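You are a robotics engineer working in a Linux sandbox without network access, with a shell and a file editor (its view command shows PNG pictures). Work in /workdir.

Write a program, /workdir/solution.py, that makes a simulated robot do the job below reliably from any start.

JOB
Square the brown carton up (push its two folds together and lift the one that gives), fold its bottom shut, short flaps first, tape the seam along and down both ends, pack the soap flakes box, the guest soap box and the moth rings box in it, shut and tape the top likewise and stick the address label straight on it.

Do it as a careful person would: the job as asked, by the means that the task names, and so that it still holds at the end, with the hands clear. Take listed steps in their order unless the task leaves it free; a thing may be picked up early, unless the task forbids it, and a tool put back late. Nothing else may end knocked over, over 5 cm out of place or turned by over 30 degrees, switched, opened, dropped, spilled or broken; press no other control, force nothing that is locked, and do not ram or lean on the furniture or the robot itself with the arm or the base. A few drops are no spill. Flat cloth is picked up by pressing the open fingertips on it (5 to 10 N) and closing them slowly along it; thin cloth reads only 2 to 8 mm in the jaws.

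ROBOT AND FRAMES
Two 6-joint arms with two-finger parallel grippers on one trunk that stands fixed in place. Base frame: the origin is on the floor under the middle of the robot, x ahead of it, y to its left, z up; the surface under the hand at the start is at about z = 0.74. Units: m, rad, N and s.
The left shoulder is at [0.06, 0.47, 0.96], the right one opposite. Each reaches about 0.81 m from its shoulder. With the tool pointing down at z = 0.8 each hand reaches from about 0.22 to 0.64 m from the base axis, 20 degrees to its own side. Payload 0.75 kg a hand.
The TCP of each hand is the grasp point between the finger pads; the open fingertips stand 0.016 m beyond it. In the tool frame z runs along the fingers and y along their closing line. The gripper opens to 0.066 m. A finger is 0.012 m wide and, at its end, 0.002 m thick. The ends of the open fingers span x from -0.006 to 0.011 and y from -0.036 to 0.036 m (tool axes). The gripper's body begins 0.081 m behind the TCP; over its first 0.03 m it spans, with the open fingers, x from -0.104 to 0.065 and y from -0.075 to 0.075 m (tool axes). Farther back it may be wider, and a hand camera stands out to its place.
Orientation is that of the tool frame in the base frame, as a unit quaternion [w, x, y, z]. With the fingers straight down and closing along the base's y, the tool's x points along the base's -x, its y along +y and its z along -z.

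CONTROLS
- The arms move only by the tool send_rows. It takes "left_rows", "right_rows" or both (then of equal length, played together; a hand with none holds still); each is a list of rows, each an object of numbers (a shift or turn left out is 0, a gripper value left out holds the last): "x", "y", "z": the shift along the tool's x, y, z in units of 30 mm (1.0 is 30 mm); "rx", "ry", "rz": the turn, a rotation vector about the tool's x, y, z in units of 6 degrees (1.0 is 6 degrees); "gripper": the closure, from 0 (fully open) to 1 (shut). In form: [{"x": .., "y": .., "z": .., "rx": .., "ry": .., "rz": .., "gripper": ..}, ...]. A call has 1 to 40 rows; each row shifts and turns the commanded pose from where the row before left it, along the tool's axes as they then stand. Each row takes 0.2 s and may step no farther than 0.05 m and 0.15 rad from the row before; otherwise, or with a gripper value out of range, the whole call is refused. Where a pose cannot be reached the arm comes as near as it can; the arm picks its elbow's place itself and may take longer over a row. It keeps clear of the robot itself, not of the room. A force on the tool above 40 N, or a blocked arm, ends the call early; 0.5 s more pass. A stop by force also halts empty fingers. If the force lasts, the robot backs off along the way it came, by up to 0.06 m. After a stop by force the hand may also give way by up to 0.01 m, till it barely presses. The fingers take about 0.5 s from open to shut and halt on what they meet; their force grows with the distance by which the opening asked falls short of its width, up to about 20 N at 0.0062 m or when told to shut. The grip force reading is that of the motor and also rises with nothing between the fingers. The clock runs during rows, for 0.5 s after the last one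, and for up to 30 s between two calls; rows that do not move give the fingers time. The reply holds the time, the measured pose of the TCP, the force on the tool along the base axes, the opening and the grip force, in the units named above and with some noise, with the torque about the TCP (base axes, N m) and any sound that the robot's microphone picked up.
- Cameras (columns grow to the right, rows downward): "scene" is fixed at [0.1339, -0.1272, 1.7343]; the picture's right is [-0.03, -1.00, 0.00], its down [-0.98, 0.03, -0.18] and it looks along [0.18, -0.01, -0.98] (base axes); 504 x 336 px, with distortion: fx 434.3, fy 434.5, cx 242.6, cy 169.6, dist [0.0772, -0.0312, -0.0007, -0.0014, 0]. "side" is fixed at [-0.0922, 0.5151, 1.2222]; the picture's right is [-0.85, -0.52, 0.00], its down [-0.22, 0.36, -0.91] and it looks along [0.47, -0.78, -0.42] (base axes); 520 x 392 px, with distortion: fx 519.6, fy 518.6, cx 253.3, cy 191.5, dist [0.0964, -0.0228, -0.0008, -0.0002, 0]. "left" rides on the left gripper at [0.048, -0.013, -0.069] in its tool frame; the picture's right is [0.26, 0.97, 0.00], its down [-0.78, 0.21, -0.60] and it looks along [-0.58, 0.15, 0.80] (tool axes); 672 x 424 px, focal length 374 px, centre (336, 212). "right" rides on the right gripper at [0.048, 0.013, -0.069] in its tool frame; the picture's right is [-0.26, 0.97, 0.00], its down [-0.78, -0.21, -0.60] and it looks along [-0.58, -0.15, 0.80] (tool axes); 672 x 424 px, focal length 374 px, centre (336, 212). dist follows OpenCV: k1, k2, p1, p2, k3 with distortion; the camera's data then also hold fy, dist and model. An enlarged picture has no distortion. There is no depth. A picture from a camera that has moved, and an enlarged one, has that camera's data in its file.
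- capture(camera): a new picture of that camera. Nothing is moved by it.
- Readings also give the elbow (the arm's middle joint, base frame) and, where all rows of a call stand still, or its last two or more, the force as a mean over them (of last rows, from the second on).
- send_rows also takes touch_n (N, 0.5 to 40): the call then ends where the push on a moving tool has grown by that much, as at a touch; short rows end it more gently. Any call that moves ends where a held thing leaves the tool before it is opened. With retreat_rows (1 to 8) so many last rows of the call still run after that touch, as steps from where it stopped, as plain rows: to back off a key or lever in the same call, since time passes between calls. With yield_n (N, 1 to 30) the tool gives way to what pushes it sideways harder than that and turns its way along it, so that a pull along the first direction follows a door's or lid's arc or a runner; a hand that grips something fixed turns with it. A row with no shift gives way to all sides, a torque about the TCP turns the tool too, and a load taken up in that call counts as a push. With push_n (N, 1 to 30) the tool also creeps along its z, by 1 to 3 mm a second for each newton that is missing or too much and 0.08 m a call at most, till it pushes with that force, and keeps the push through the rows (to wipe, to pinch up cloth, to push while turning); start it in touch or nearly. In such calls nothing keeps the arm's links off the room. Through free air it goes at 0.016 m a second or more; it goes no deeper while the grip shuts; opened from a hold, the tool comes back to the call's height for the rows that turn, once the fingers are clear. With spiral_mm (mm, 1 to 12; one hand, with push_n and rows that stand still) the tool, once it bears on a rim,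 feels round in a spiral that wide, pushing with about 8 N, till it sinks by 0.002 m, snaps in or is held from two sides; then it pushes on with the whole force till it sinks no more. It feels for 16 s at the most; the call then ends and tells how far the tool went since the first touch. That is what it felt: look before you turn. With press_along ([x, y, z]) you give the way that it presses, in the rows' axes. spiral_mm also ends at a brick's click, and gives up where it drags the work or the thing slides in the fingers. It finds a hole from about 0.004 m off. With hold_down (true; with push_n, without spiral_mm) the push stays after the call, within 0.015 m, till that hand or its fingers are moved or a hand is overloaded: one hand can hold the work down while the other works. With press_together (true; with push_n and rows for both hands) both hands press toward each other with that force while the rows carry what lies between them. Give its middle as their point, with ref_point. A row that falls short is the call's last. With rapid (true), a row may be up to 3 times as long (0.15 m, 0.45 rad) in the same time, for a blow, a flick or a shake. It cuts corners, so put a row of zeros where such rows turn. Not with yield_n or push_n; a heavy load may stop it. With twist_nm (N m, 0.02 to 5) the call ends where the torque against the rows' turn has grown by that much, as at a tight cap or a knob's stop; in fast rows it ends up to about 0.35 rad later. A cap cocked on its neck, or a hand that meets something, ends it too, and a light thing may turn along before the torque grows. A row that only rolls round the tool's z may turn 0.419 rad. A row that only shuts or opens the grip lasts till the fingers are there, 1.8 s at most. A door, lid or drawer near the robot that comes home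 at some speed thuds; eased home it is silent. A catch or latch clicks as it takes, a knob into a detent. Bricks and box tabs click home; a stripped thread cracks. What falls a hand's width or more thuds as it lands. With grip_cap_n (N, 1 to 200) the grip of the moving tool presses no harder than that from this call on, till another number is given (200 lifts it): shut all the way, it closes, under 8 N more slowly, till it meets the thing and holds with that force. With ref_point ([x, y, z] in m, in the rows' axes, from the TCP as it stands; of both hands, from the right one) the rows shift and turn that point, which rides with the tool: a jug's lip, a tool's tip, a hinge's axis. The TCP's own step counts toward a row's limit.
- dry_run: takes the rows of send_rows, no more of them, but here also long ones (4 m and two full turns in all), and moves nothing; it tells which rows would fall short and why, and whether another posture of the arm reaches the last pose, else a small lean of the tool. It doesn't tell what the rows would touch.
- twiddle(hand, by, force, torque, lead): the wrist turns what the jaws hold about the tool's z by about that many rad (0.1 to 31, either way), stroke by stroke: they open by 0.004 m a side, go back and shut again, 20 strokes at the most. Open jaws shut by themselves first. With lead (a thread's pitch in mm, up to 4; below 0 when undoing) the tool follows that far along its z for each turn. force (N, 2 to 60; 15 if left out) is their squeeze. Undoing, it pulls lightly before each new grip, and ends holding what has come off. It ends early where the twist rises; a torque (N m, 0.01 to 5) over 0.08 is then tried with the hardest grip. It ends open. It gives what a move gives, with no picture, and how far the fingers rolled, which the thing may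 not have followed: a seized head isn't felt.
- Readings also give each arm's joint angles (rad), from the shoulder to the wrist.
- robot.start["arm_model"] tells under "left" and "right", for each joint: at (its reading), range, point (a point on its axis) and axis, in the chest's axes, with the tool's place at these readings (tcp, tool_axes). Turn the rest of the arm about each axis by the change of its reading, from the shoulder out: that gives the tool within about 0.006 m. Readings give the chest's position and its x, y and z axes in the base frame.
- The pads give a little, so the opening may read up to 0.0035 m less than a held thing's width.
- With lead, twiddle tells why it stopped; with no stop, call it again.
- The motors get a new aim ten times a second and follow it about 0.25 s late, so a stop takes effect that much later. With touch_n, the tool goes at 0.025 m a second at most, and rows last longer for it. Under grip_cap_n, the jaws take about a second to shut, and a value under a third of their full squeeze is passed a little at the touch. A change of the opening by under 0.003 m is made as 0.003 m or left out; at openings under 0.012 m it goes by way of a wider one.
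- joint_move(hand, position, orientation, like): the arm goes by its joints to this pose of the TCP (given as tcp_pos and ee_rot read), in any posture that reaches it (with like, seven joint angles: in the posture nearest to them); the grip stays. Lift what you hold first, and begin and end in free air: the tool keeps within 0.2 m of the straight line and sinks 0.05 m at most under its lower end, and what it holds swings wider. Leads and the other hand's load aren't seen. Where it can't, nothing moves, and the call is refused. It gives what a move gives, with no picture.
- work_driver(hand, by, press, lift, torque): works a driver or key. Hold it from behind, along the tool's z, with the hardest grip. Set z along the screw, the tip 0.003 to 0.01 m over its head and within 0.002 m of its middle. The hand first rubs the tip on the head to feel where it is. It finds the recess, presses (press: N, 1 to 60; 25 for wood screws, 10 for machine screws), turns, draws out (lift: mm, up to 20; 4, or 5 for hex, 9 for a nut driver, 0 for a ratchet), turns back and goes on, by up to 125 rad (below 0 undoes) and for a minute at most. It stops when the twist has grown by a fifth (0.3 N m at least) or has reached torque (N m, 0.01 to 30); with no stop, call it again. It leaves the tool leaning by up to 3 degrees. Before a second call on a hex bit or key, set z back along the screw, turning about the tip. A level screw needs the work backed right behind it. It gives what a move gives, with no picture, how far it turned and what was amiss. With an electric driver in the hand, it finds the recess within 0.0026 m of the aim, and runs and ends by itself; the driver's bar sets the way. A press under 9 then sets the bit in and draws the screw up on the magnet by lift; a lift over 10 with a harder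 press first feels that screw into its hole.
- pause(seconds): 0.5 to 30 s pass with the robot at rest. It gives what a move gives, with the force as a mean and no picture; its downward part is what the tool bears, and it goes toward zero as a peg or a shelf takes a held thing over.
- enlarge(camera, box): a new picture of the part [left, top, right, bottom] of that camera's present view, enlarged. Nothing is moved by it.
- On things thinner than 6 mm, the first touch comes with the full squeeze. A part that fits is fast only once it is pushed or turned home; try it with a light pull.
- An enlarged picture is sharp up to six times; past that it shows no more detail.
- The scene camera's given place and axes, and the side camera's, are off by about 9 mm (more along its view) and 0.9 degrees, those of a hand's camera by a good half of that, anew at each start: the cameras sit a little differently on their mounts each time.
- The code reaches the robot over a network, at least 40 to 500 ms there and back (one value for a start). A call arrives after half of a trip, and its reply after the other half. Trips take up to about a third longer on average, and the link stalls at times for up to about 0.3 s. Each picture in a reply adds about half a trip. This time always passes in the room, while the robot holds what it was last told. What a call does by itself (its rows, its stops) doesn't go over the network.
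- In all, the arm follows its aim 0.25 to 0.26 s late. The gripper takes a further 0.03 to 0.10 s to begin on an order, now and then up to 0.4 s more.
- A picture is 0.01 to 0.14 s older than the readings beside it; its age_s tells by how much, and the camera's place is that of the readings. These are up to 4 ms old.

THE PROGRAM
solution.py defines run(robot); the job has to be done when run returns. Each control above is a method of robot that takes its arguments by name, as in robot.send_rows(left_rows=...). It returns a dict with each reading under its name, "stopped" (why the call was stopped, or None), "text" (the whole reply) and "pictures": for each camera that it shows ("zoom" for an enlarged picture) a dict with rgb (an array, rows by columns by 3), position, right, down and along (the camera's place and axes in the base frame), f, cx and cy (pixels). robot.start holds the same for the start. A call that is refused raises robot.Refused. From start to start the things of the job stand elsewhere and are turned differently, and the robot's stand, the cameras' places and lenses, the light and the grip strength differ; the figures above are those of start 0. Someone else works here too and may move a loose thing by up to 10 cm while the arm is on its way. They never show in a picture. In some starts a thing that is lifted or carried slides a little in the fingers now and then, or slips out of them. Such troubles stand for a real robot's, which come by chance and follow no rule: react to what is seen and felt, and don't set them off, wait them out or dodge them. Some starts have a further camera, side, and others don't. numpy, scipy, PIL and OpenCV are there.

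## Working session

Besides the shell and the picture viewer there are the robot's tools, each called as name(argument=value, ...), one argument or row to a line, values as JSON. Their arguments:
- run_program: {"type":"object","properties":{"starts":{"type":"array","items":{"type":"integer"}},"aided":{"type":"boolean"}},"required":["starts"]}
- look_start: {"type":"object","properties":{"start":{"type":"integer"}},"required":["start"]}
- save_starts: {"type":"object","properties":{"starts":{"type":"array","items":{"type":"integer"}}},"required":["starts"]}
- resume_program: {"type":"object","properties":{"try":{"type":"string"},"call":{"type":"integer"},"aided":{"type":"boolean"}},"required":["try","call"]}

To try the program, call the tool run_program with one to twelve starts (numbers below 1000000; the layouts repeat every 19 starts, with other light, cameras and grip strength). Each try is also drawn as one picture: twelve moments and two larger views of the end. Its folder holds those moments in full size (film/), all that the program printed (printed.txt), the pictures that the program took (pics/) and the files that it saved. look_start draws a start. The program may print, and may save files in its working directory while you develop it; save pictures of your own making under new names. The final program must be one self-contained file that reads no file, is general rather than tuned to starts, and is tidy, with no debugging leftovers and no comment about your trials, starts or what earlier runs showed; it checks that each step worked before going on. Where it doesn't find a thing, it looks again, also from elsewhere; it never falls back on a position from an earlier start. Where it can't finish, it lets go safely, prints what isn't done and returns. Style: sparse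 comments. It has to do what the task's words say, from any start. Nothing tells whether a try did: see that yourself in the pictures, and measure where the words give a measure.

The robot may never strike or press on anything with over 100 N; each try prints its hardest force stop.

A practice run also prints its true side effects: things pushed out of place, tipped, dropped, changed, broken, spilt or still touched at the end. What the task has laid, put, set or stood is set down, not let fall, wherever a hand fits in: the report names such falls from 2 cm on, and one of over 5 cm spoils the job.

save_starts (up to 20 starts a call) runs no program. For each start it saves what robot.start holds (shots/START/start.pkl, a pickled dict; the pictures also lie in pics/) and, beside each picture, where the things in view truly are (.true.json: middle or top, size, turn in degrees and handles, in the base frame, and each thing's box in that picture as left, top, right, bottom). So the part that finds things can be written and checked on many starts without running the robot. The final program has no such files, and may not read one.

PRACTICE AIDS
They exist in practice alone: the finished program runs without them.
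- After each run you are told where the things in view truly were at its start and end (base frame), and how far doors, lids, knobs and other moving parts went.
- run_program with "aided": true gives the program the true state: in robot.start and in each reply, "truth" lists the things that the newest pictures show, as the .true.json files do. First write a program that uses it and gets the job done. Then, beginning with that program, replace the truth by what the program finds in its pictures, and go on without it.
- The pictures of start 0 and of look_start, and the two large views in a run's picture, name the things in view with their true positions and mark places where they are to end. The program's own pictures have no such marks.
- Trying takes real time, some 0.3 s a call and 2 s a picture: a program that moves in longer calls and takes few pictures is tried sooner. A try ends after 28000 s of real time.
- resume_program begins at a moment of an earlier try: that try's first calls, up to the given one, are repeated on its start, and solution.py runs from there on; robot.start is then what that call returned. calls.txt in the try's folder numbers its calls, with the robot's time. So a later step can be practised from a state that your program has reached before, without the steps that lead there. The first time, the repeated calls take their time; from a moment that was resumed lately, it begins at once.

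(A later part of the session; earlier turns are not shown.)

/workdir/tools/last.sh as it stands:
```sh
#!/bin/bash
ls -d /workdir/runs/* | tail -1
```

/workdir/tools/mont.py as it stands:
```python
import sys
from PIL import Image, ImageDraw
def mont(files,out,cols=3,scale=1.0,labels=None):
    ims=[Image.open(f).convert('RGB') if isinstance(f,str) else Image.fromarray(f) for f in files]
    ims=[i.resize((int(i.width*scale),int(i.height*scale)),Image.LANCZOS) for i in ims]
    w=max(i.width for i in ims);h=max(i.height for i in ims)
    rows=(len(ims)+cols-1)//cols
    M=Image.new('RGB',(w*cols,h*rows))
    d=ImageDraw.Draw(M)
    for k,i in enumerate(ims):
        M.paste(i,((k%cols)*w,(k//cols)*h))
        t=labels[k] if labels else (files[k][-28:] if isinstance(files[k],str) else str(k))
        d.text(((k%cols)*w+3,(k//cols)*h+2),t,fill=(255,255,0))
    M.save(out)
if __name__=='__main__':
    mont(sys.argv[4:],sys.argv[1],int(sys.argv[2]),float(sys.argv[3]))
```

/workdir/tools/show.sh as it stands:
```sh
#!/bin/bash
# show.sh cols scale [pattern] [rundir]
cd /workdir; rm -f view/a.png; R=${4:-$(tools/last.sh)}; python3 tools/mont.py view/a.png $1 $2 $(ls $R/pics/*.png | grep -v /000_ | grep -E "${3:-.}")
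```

resume_program(
  try="070_start6",
  call=331,
  aided=true,
)

```text
start 6: the program ran to its end; ended at 499 s after 33 calls; force stops 0; side effects: none; picture: runs/071_start6/film.png
truly, at the start (base frame, m): brown carton middle [0.375, -0.055, 0.742], turned -94.0 degrees; soap flakes box middle [0.381, 0.119, 0.77], turned -148.0 degrees; brown carton inside top [0.333, -0.052, 0.818], turned -94.0 degrees; guest soap box middle [0.365, 0.24, 0.76], turned 172.0 degrees; moth rings box middle [0.243, 0.165, 0.771], turned -102.0 degrees; address label middle [0.513, 0.165, 0.815], turned -86.0 degrees; brown carton left wall middle [0.377, -0.025, 0.748], turned to 2.0 degrees (shut 90.0, open 0.0); brown carton left bottom flap middle [0.295, -0.02, 0.748], turned to 0.0 degrees (shut 90.0, open 0.0); brown carton front bottom flap middle [0.289, -0.05, 0.742], turned to 0.0 degrees (shut 90.0, open 0.0); brown carton back wall middle [0.366, -0.205, 0.751], turned to 178.0 degrees (shut 90.0, open 0.0); brown carton left top flap middle [0.46, -0.031, 0.748], turned to 0.0 degrees (shut 90.0, open 0.0); brown carton back bottom flap middle [0.279, -0.199, 0.751], turned to 0.0 degrees (shut 90.0, open 0.0); brown carton front top flap middle [0.462, -0.061, 0.742], turned to 0.0 degrees (shut 90.0, open 0.0); brown carton right wall middle [0.364, -0.235, 0.744], turned to 2.0 degrees (shut 90.0, open 0.0); brown carton back top flap middle [0.452, -0.211, 0.751], turned to 0.0 degrees (shut 90.0, open 0.0); brown carton right bottom flap middle [0.281, -0.229, 0.744], turned to -0.0 degrees (shut 90.0, open 0.0)
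truly, at the end (base frame, m): brown carton middle [0.254, -0.084, 0.864], turned -92.0 degrees; soap flakes box middle [0.301, 0.411, 0.77], turned -89.0 degrees; brown carton inside top [0.331, -0.088, 0.906], turned -92.0 degrees; guest soap box middle [0.404, 0.472, 0.76], turned 90.0 degrees; moth rings box middle [0.302, 0.521, 0.771], turned -90.0 degrees; address label middle [0.332, -0.079, 0.914], turned -179.0 degrees; brown carton left bottom flap middle [0.332, -0.022, 0.908], turned to 89.9 degrees (shut 90.0, open 0.0); brown carton front bottom flap middle [0.292, -0.086, 0.912], turned to 90.2 degrees (shut 90.0, open 0.0); brown carton left wall middle [0.335, 0.016, 0.864], turned to 87.4 degrees (shut 90.0, open 0.0); brown carton back bottom flap middle [0.369, -0.096, 0.912], turned to 90.2 degrees (shut 90.0, open 0.0); brown carton right bottom flap middle [0.329, -0.16, 0.908], turned to 89.9 degrees (shut 90.0, open 0.0); brown carton back wall middle [0.407, -0.098, 0.864], turned to 92.6 degrees (shut 90.0, open 0.0); brown carton right wall middle [0.326, -0.198, 0.864], turned to 87.4 degrees (shut 90.0, open 0.0); brown carton front top flap middle [0.254, -0.084, 0.778], turned to -0.5 degrees (shut 90.0, open 0.0); brown carton back top flap middle [0.406, -0.097, 0.778], turned to 1.8 degrees (shut 90.0, open 0.0); brown carton right top flap middle [0.326, -0.198, 0.782], turned to 0.0 degrees (shut 90.0, open 0.0)
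truly, parts that move: brown carton left wall turns from 90 (shut) to 0 (open) degrees: 2 at the start, 2 to 87.4 on the way, 87.4 at the end; brown carton left bottom flap turns from 90 (shut) to 0 (open) degrees: 0 at the start, 0 to 90 on the way, 89.9 at the end; brown carton front bottom flap turns from 90 (shut) to 0 (open) degrees: 0 at the start, 0 to 90.3 on the way, 90.2 at the end; brown carton back wall turns from 90 (shut) to 0 (open) degrees: 178 at the start, 92.6 to 178 on the way, 92.6 at the end; brown carton left top flap turns from 90 (shut) to 0 (open) degrees: 0 at the start, 0 to 0.7 on the way, 0.7 at the end; brown carton back bottom flap turns from 90 (shut) to 0 (open) degrees: 0 at the start, 0 to 90.2 on the way, 90.2 at the end; brown carton front top flap turns from 90 (shut) to 0 (open) degrees: 0 at the start, -0.5 to 1.2 on the way, -0.5 at the end; brown carton right wall turns from 90 (shut) to 0 (open) degrees: 2 at the start, 2 to 87.4 on the way, 87.4 at the end
lower l t=464.9 p=[ 0.318 -0.07   0.933] e=[-2. -2.  9.] r=[-0.7 -0.4 -0.1] F=[2.2 0.  5.8] w=0.0002 g=31.7
[0.311, -0.123, 0.927] 178.0 12 [0.914, 0.94]
open l t=467.2 p=[ 0.318 -0.069  0.933] e=[-1. -1.  8.] r=[-0.5 -0.3 -0.2] F=[-0.7  0.9 -0.5] w=0.0065 g=0.2
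[0.312, -0.122, 0.924] -179.0 8 [0.914, 0.934]
back l t=469.1 p=[ 0.324 -0.058  0.926] e=[-0. -1.  1.] r=[-0.3 -0.2 -0. ] F=[ 6.7 -9.4 -0.1] w=0.006 g=0.1
[0.319, -0.111, 0.921] -179.0 0 [0.914, 0.928]
back l t=470.9 p=[ 0.328 -0.047  0.926] e=[-1. -1.  2.] r=[-0.3 -0.2 -0.1] F=[ 6.8 -8.6  0.3] w=0.006 g=0.0
[0.322, -0.101, 0.921] -179.0 0 [0.914, 0.928]
back l t=472.7 p=[ 0.333 -0.035  0.926] e=[-1. -0.  1.] r=[-0.2  0.1 -0.1] F=[ 6.3 -8.3 -1.1] w=0.006 g=0.0
[0.327, -0.089, 0.921] -180.0 0 [0.914, 0.928]
up l t=474.4 p=[ 0.336 -0.035  0.999] e=[ 1.  1. -5.] r=[ 0.9  0.3 -0. ] F=[-0.5 -0.9 -5. ] w=0.0065 g=0.0
[0.329, -0.078, 0.914] -179.0 0 [0.914, 0.914]
MARK laid 347
press l t=484.4 p=[ 0.314 -0.151  0.932] e=[-2. -2. 11.] r=[-1.  -0.3 -0.3] F=[  7.6 -12.7   8.1] w=0.0463 g=0.0
[0.328, -0.079, 0.915] -179.0 0 [0.914, 0.915]
press l t=489.7 p=[ 0.318 -0.119  0.932] e=[ 2. -1. 11.] r=[-1.1 -0.2  0.1] F=[ 1.8 -1.8 11.8] w=0.0463 g=0.0
[0.331, -0.078, 0.914] -179.0 0 [0.914, 0.914]
press l t=495.3 p=[ 0.318 -0.08   0.932] e=[ 2. -2. 11.] r=[-1.  -0.1 -0.1] F=[ 1.3 -0.6 12.9] w=0.0463 g=0.1
[0.332, -0.08, 0.914] -179.0 0 [0.914, 0.914]
done l t=499.0 p=[0.317 0.022 1.046] e=[ 1.  0. -3.] r=[0.3 0.1 0.2] F=[ 5.1 -8.3  1. ] w=0.0463 g=0.0
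[0.332, -0.079, 0.914] -179.0 0 [0.914, 0.914]
done l t=499.0 p=[0.317 0.022 1.046] e=[ 1.  0. -3.] r=[0.3 0.1 0.2] F=[ 5.1 -8.3  1. ] w=0.0463 g=0.0
[0.332, -0.079, 0.914] -179.0 0 [0.914, 0.914]
```

```bash
cd /workdir && tools/show.sh 4 0.9 "zoom"
```

```text
(no output)
```

View /workdir/view/a.png

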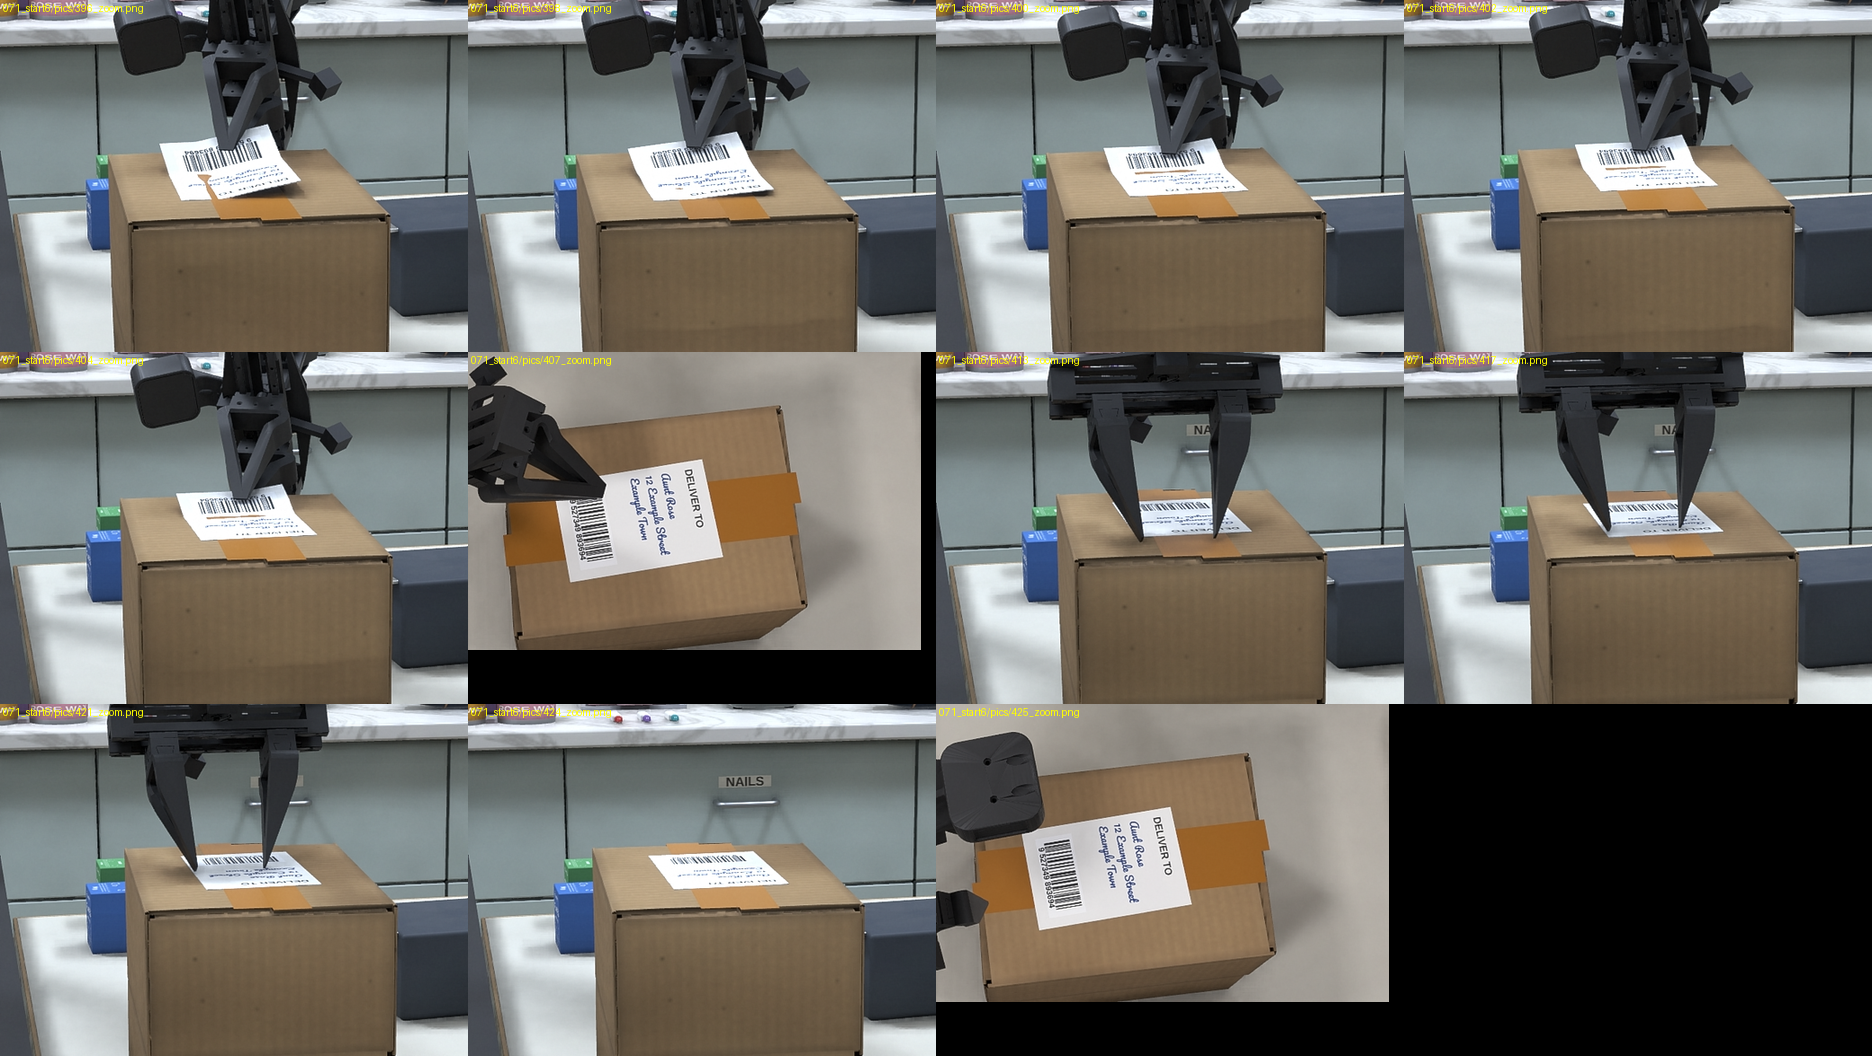

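```bash
cd /workdir
ls runs/00[2-5]*/pics/*.png | grep -v 000_ | head -40
```

```text
runs/002_start12/pics/002_scene.png
runs/002_start12/pics/003_zoom.png
runs/002_start12/pics/004_zoom.png
runs/002_start12/pics/005_zoom.png
runs/002_start12/pics/006_zoom.png
runs/002_start12/pics/007_zoom.png
runs/002_start12/pics/008_zoom.png
runs/002_start12/pics/009_zoom.png
runs/002_start12/pics/010_side.png
runs/002_start12/pics/011_right.png
runs/003_start12/pics/005_scene.png
runs/003_start12/pics/006_side.png
runs/003_start12/pics/011_right.png
runs/003_start12/pics/016_right.png
runs/003_start12/pics/021_right.png
runs/003_start12/pics/026_right.png
runs/003_start12/pics/030_right.png
runs/004_start5/pics/002_right.png
runs/004_start5/pics/005_right.png
runs/004_start5/pics/006_zoom.png
runs/004_start5/pics/008_right.png
runs/005_start5/pics/002_right.png
runs/005_start5/pics/005_right.png
runs/005_start5/pics/006_zoom.png
runs/005_start5/pics/008_right.png
runs/005_start5/pics/009_zoom.png
runs/005_start5/pics/011_right.png
runs/005_start5/pics/013_zoom.png
runs/005_start5/pics/015_right.png
runs/005_start5/pics/016_zoom.png
runs/005_start5/pics/019_right.png
runs/005_start5/pics/020_zoom.png
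```

```bash
cd /workdir && python3 tools/mont.py view/a.png 4 0.9 runs/002_start12/pics/00[3-9]_zoom.png runs/002_start12/pics/002_scene.png
```

```text
(no output)
```

View /workdir/view/a.png

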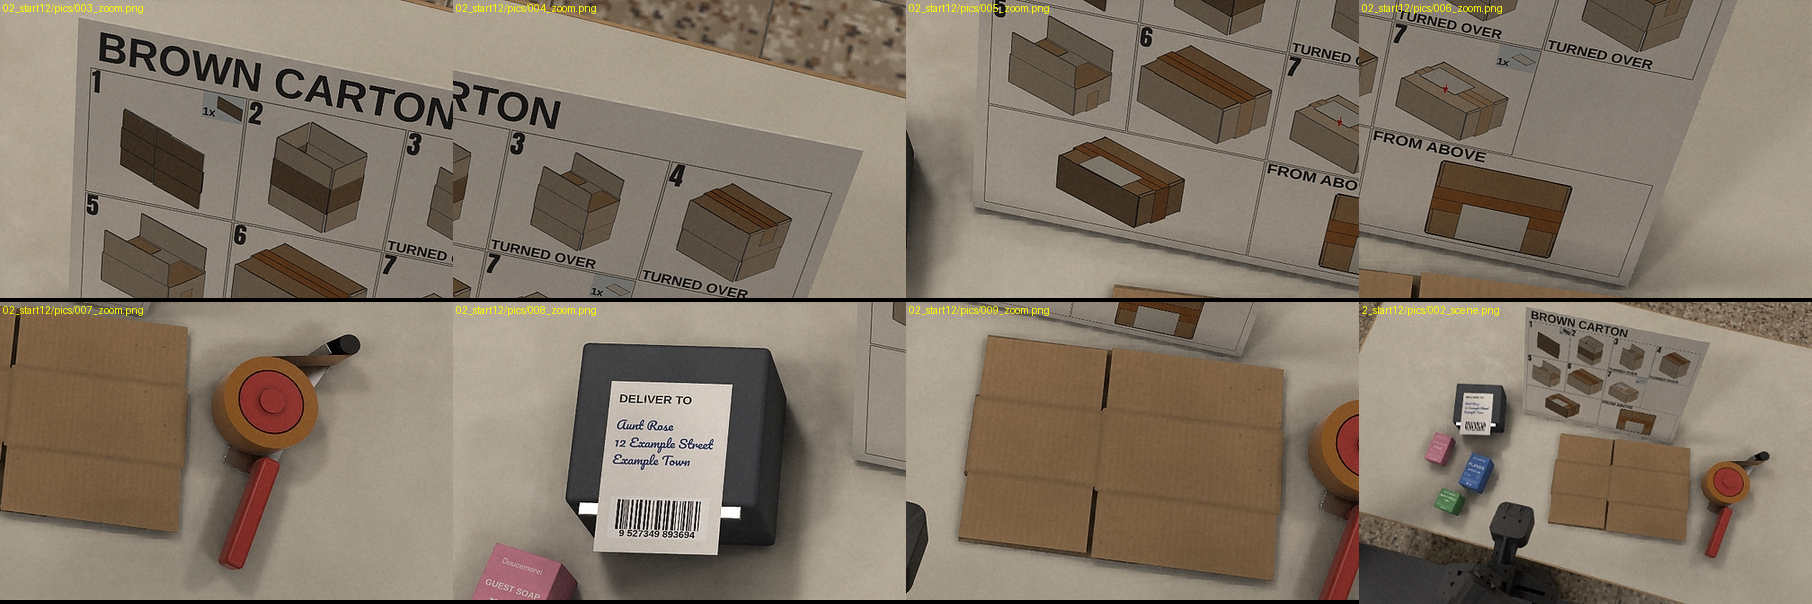

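```bash
cd /workdir && ls -la . src tools && wc -l src/*.py
```

```text
.:
total 88
drwxr-xr-x  9 agent agent  4096 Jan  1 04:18 .
drwxr-xr-x 22 root  root   4096 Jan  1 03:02 ..
-rw-r--r--  1 agent agent   501 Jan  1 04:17 cal_dev.json
drwxr-xr-x  2 agent agent  4096 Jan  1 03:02 pics
drwxr-xr-x 77 agent agent  4096 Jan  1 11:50 runs
drwxr-xr-x 21 agent agent  4096 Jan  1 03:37 shots
-rw-r--r--  1 agent agent 33341 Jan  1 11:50 solution.py
drwxr-xr-x  2 agent agent  4096 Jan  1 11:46 src
drwxr-xr-x  3 agent agent  4096 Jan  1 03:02 start0
drwxr-xr-x  2 agent agent  4096 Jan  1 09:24 tools
drwxr-xr-x  2 agent agent  4096 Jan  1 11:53 view

src:
total 120
drwxr-xr-x 2 agent agent  4096 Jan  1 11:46 .
drwxr-xr-x 9 agent agent  4096 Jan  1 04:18 ..
-rw-r--r-- 1 agent agent  6281 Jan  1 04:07 base0.py
-rw-r--r-- 1 agent agent   583 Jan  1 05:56 box.py
-rw-r--r-- 1 agent agent  6871 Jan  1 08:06 carton.py
-rw-r--r-- 1 agent agent  6871 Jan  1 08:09 carton_v1.py
-rw-r--r-- 1 agent agent   589 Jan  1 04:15 e1.py
-rw-r--r-- 1 agent agent  2417 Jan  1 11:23 e10.py
-rw-r--r-- 1 agent agent  3372 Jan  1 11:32 e11.py
-rw-r--r-- 1 agent agent  3665 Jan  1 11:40 e12.py
-rw-r--r-- 1 agent agent   851 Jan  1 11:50 e13.py
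-rw-r--r-- 1 agent agent   896 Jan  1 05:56 e2.py
-rw-r--r-- 1 agent agent  2118 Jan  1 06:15 e3.py
-rw-r--r-- 1 agent agent   928 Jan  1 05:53 e4.py
-rw-r--r-- 1 agent agent   325 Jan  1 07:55 e5.py
-rw-r--r-- 1 agent agent  1672 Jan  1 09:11 e6.py
-rw-r--r-- 1 agent agent  1081 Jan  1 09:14 e7.py
-rw-r--r-- 1 agent agent  1337 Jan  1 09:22 e8.py
-rw-r--r-- 1 agent agent  1259 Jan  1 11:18 e9.py
-rw-r--r-- 1 agent agent   920 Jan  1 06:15 geo.py
-rw-r--r-- 1 agent agent  2022 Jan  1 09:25 gun.py
-rw-r--r-- 1 agent agent 12049 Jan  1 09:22 lib.py
-rw-r--r-- 1 agent agent  9499 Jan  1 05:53 lib_old.py

tools:
total 76
drwxr-xr-x 2 agent agent 4096 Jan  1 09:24 .
drwxr-xr-x 9 agent agent 4096 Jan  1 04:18 ..
-rwxr-xr-x 1 agent agent   75 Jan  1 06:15 b.sh
-rw-r--r-- 1 agent agent 5091 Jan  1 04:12 ba.py
-rw-r--r-- 1 agent agent 1168 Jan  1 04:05 dv.py
-rw-r--r-- 1 agent agent 4789 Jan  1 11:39 fake.py
-rw-r--r-- 1 agent agent  881 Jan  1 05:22 fric.py
-rw-r--r-- 1 agent agent 2453 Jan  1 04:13 kfit.py
-rw-r--r-- 1 agent agent  501 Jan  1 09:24 kp.py
-rwxr-xr-x 1 agent agent   44 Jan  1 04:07 last.sh
-rw-r--r-- 1 agent agent 1424 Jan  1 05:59 lay.py
-rw-r--r-- 1 agent agent  487 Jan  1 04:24 mk.py
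-rwxr-xr-x 1 agent agent  170 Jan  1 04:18 mk.sh
-rw-r--r-- 1 agent agent  781 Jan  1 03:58 mont.py
-rwxr-xr-x 1 agent agent  157 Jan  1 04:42 pr.sh
-rwxr-xr-x 1 agent agent  204 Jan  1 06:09 show.sh
-rw-r--r-- 1 agent agent 1046 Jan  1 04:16 t1.py
  112 src/base0.py
    8 src/box.py
   93 src/carton.py
   93 src/carton_v1.py
   12 src/e1.py
   33 src/e10.py
   41 src/e11.py
   40 src/e12.py
   14 src/e13.py
   17 src/e2.py
   32 src/e3.py
   20 src/e4.py
    5 src/e5.py
   21 src/e6.py
   17 src/e7.py
   18 src/e8.py
   19 src/e9.py
   14 src/geo.py
   37 src/gun.py
  213 src/lib.py
  170 src/lib_old.py
 1029 total
```

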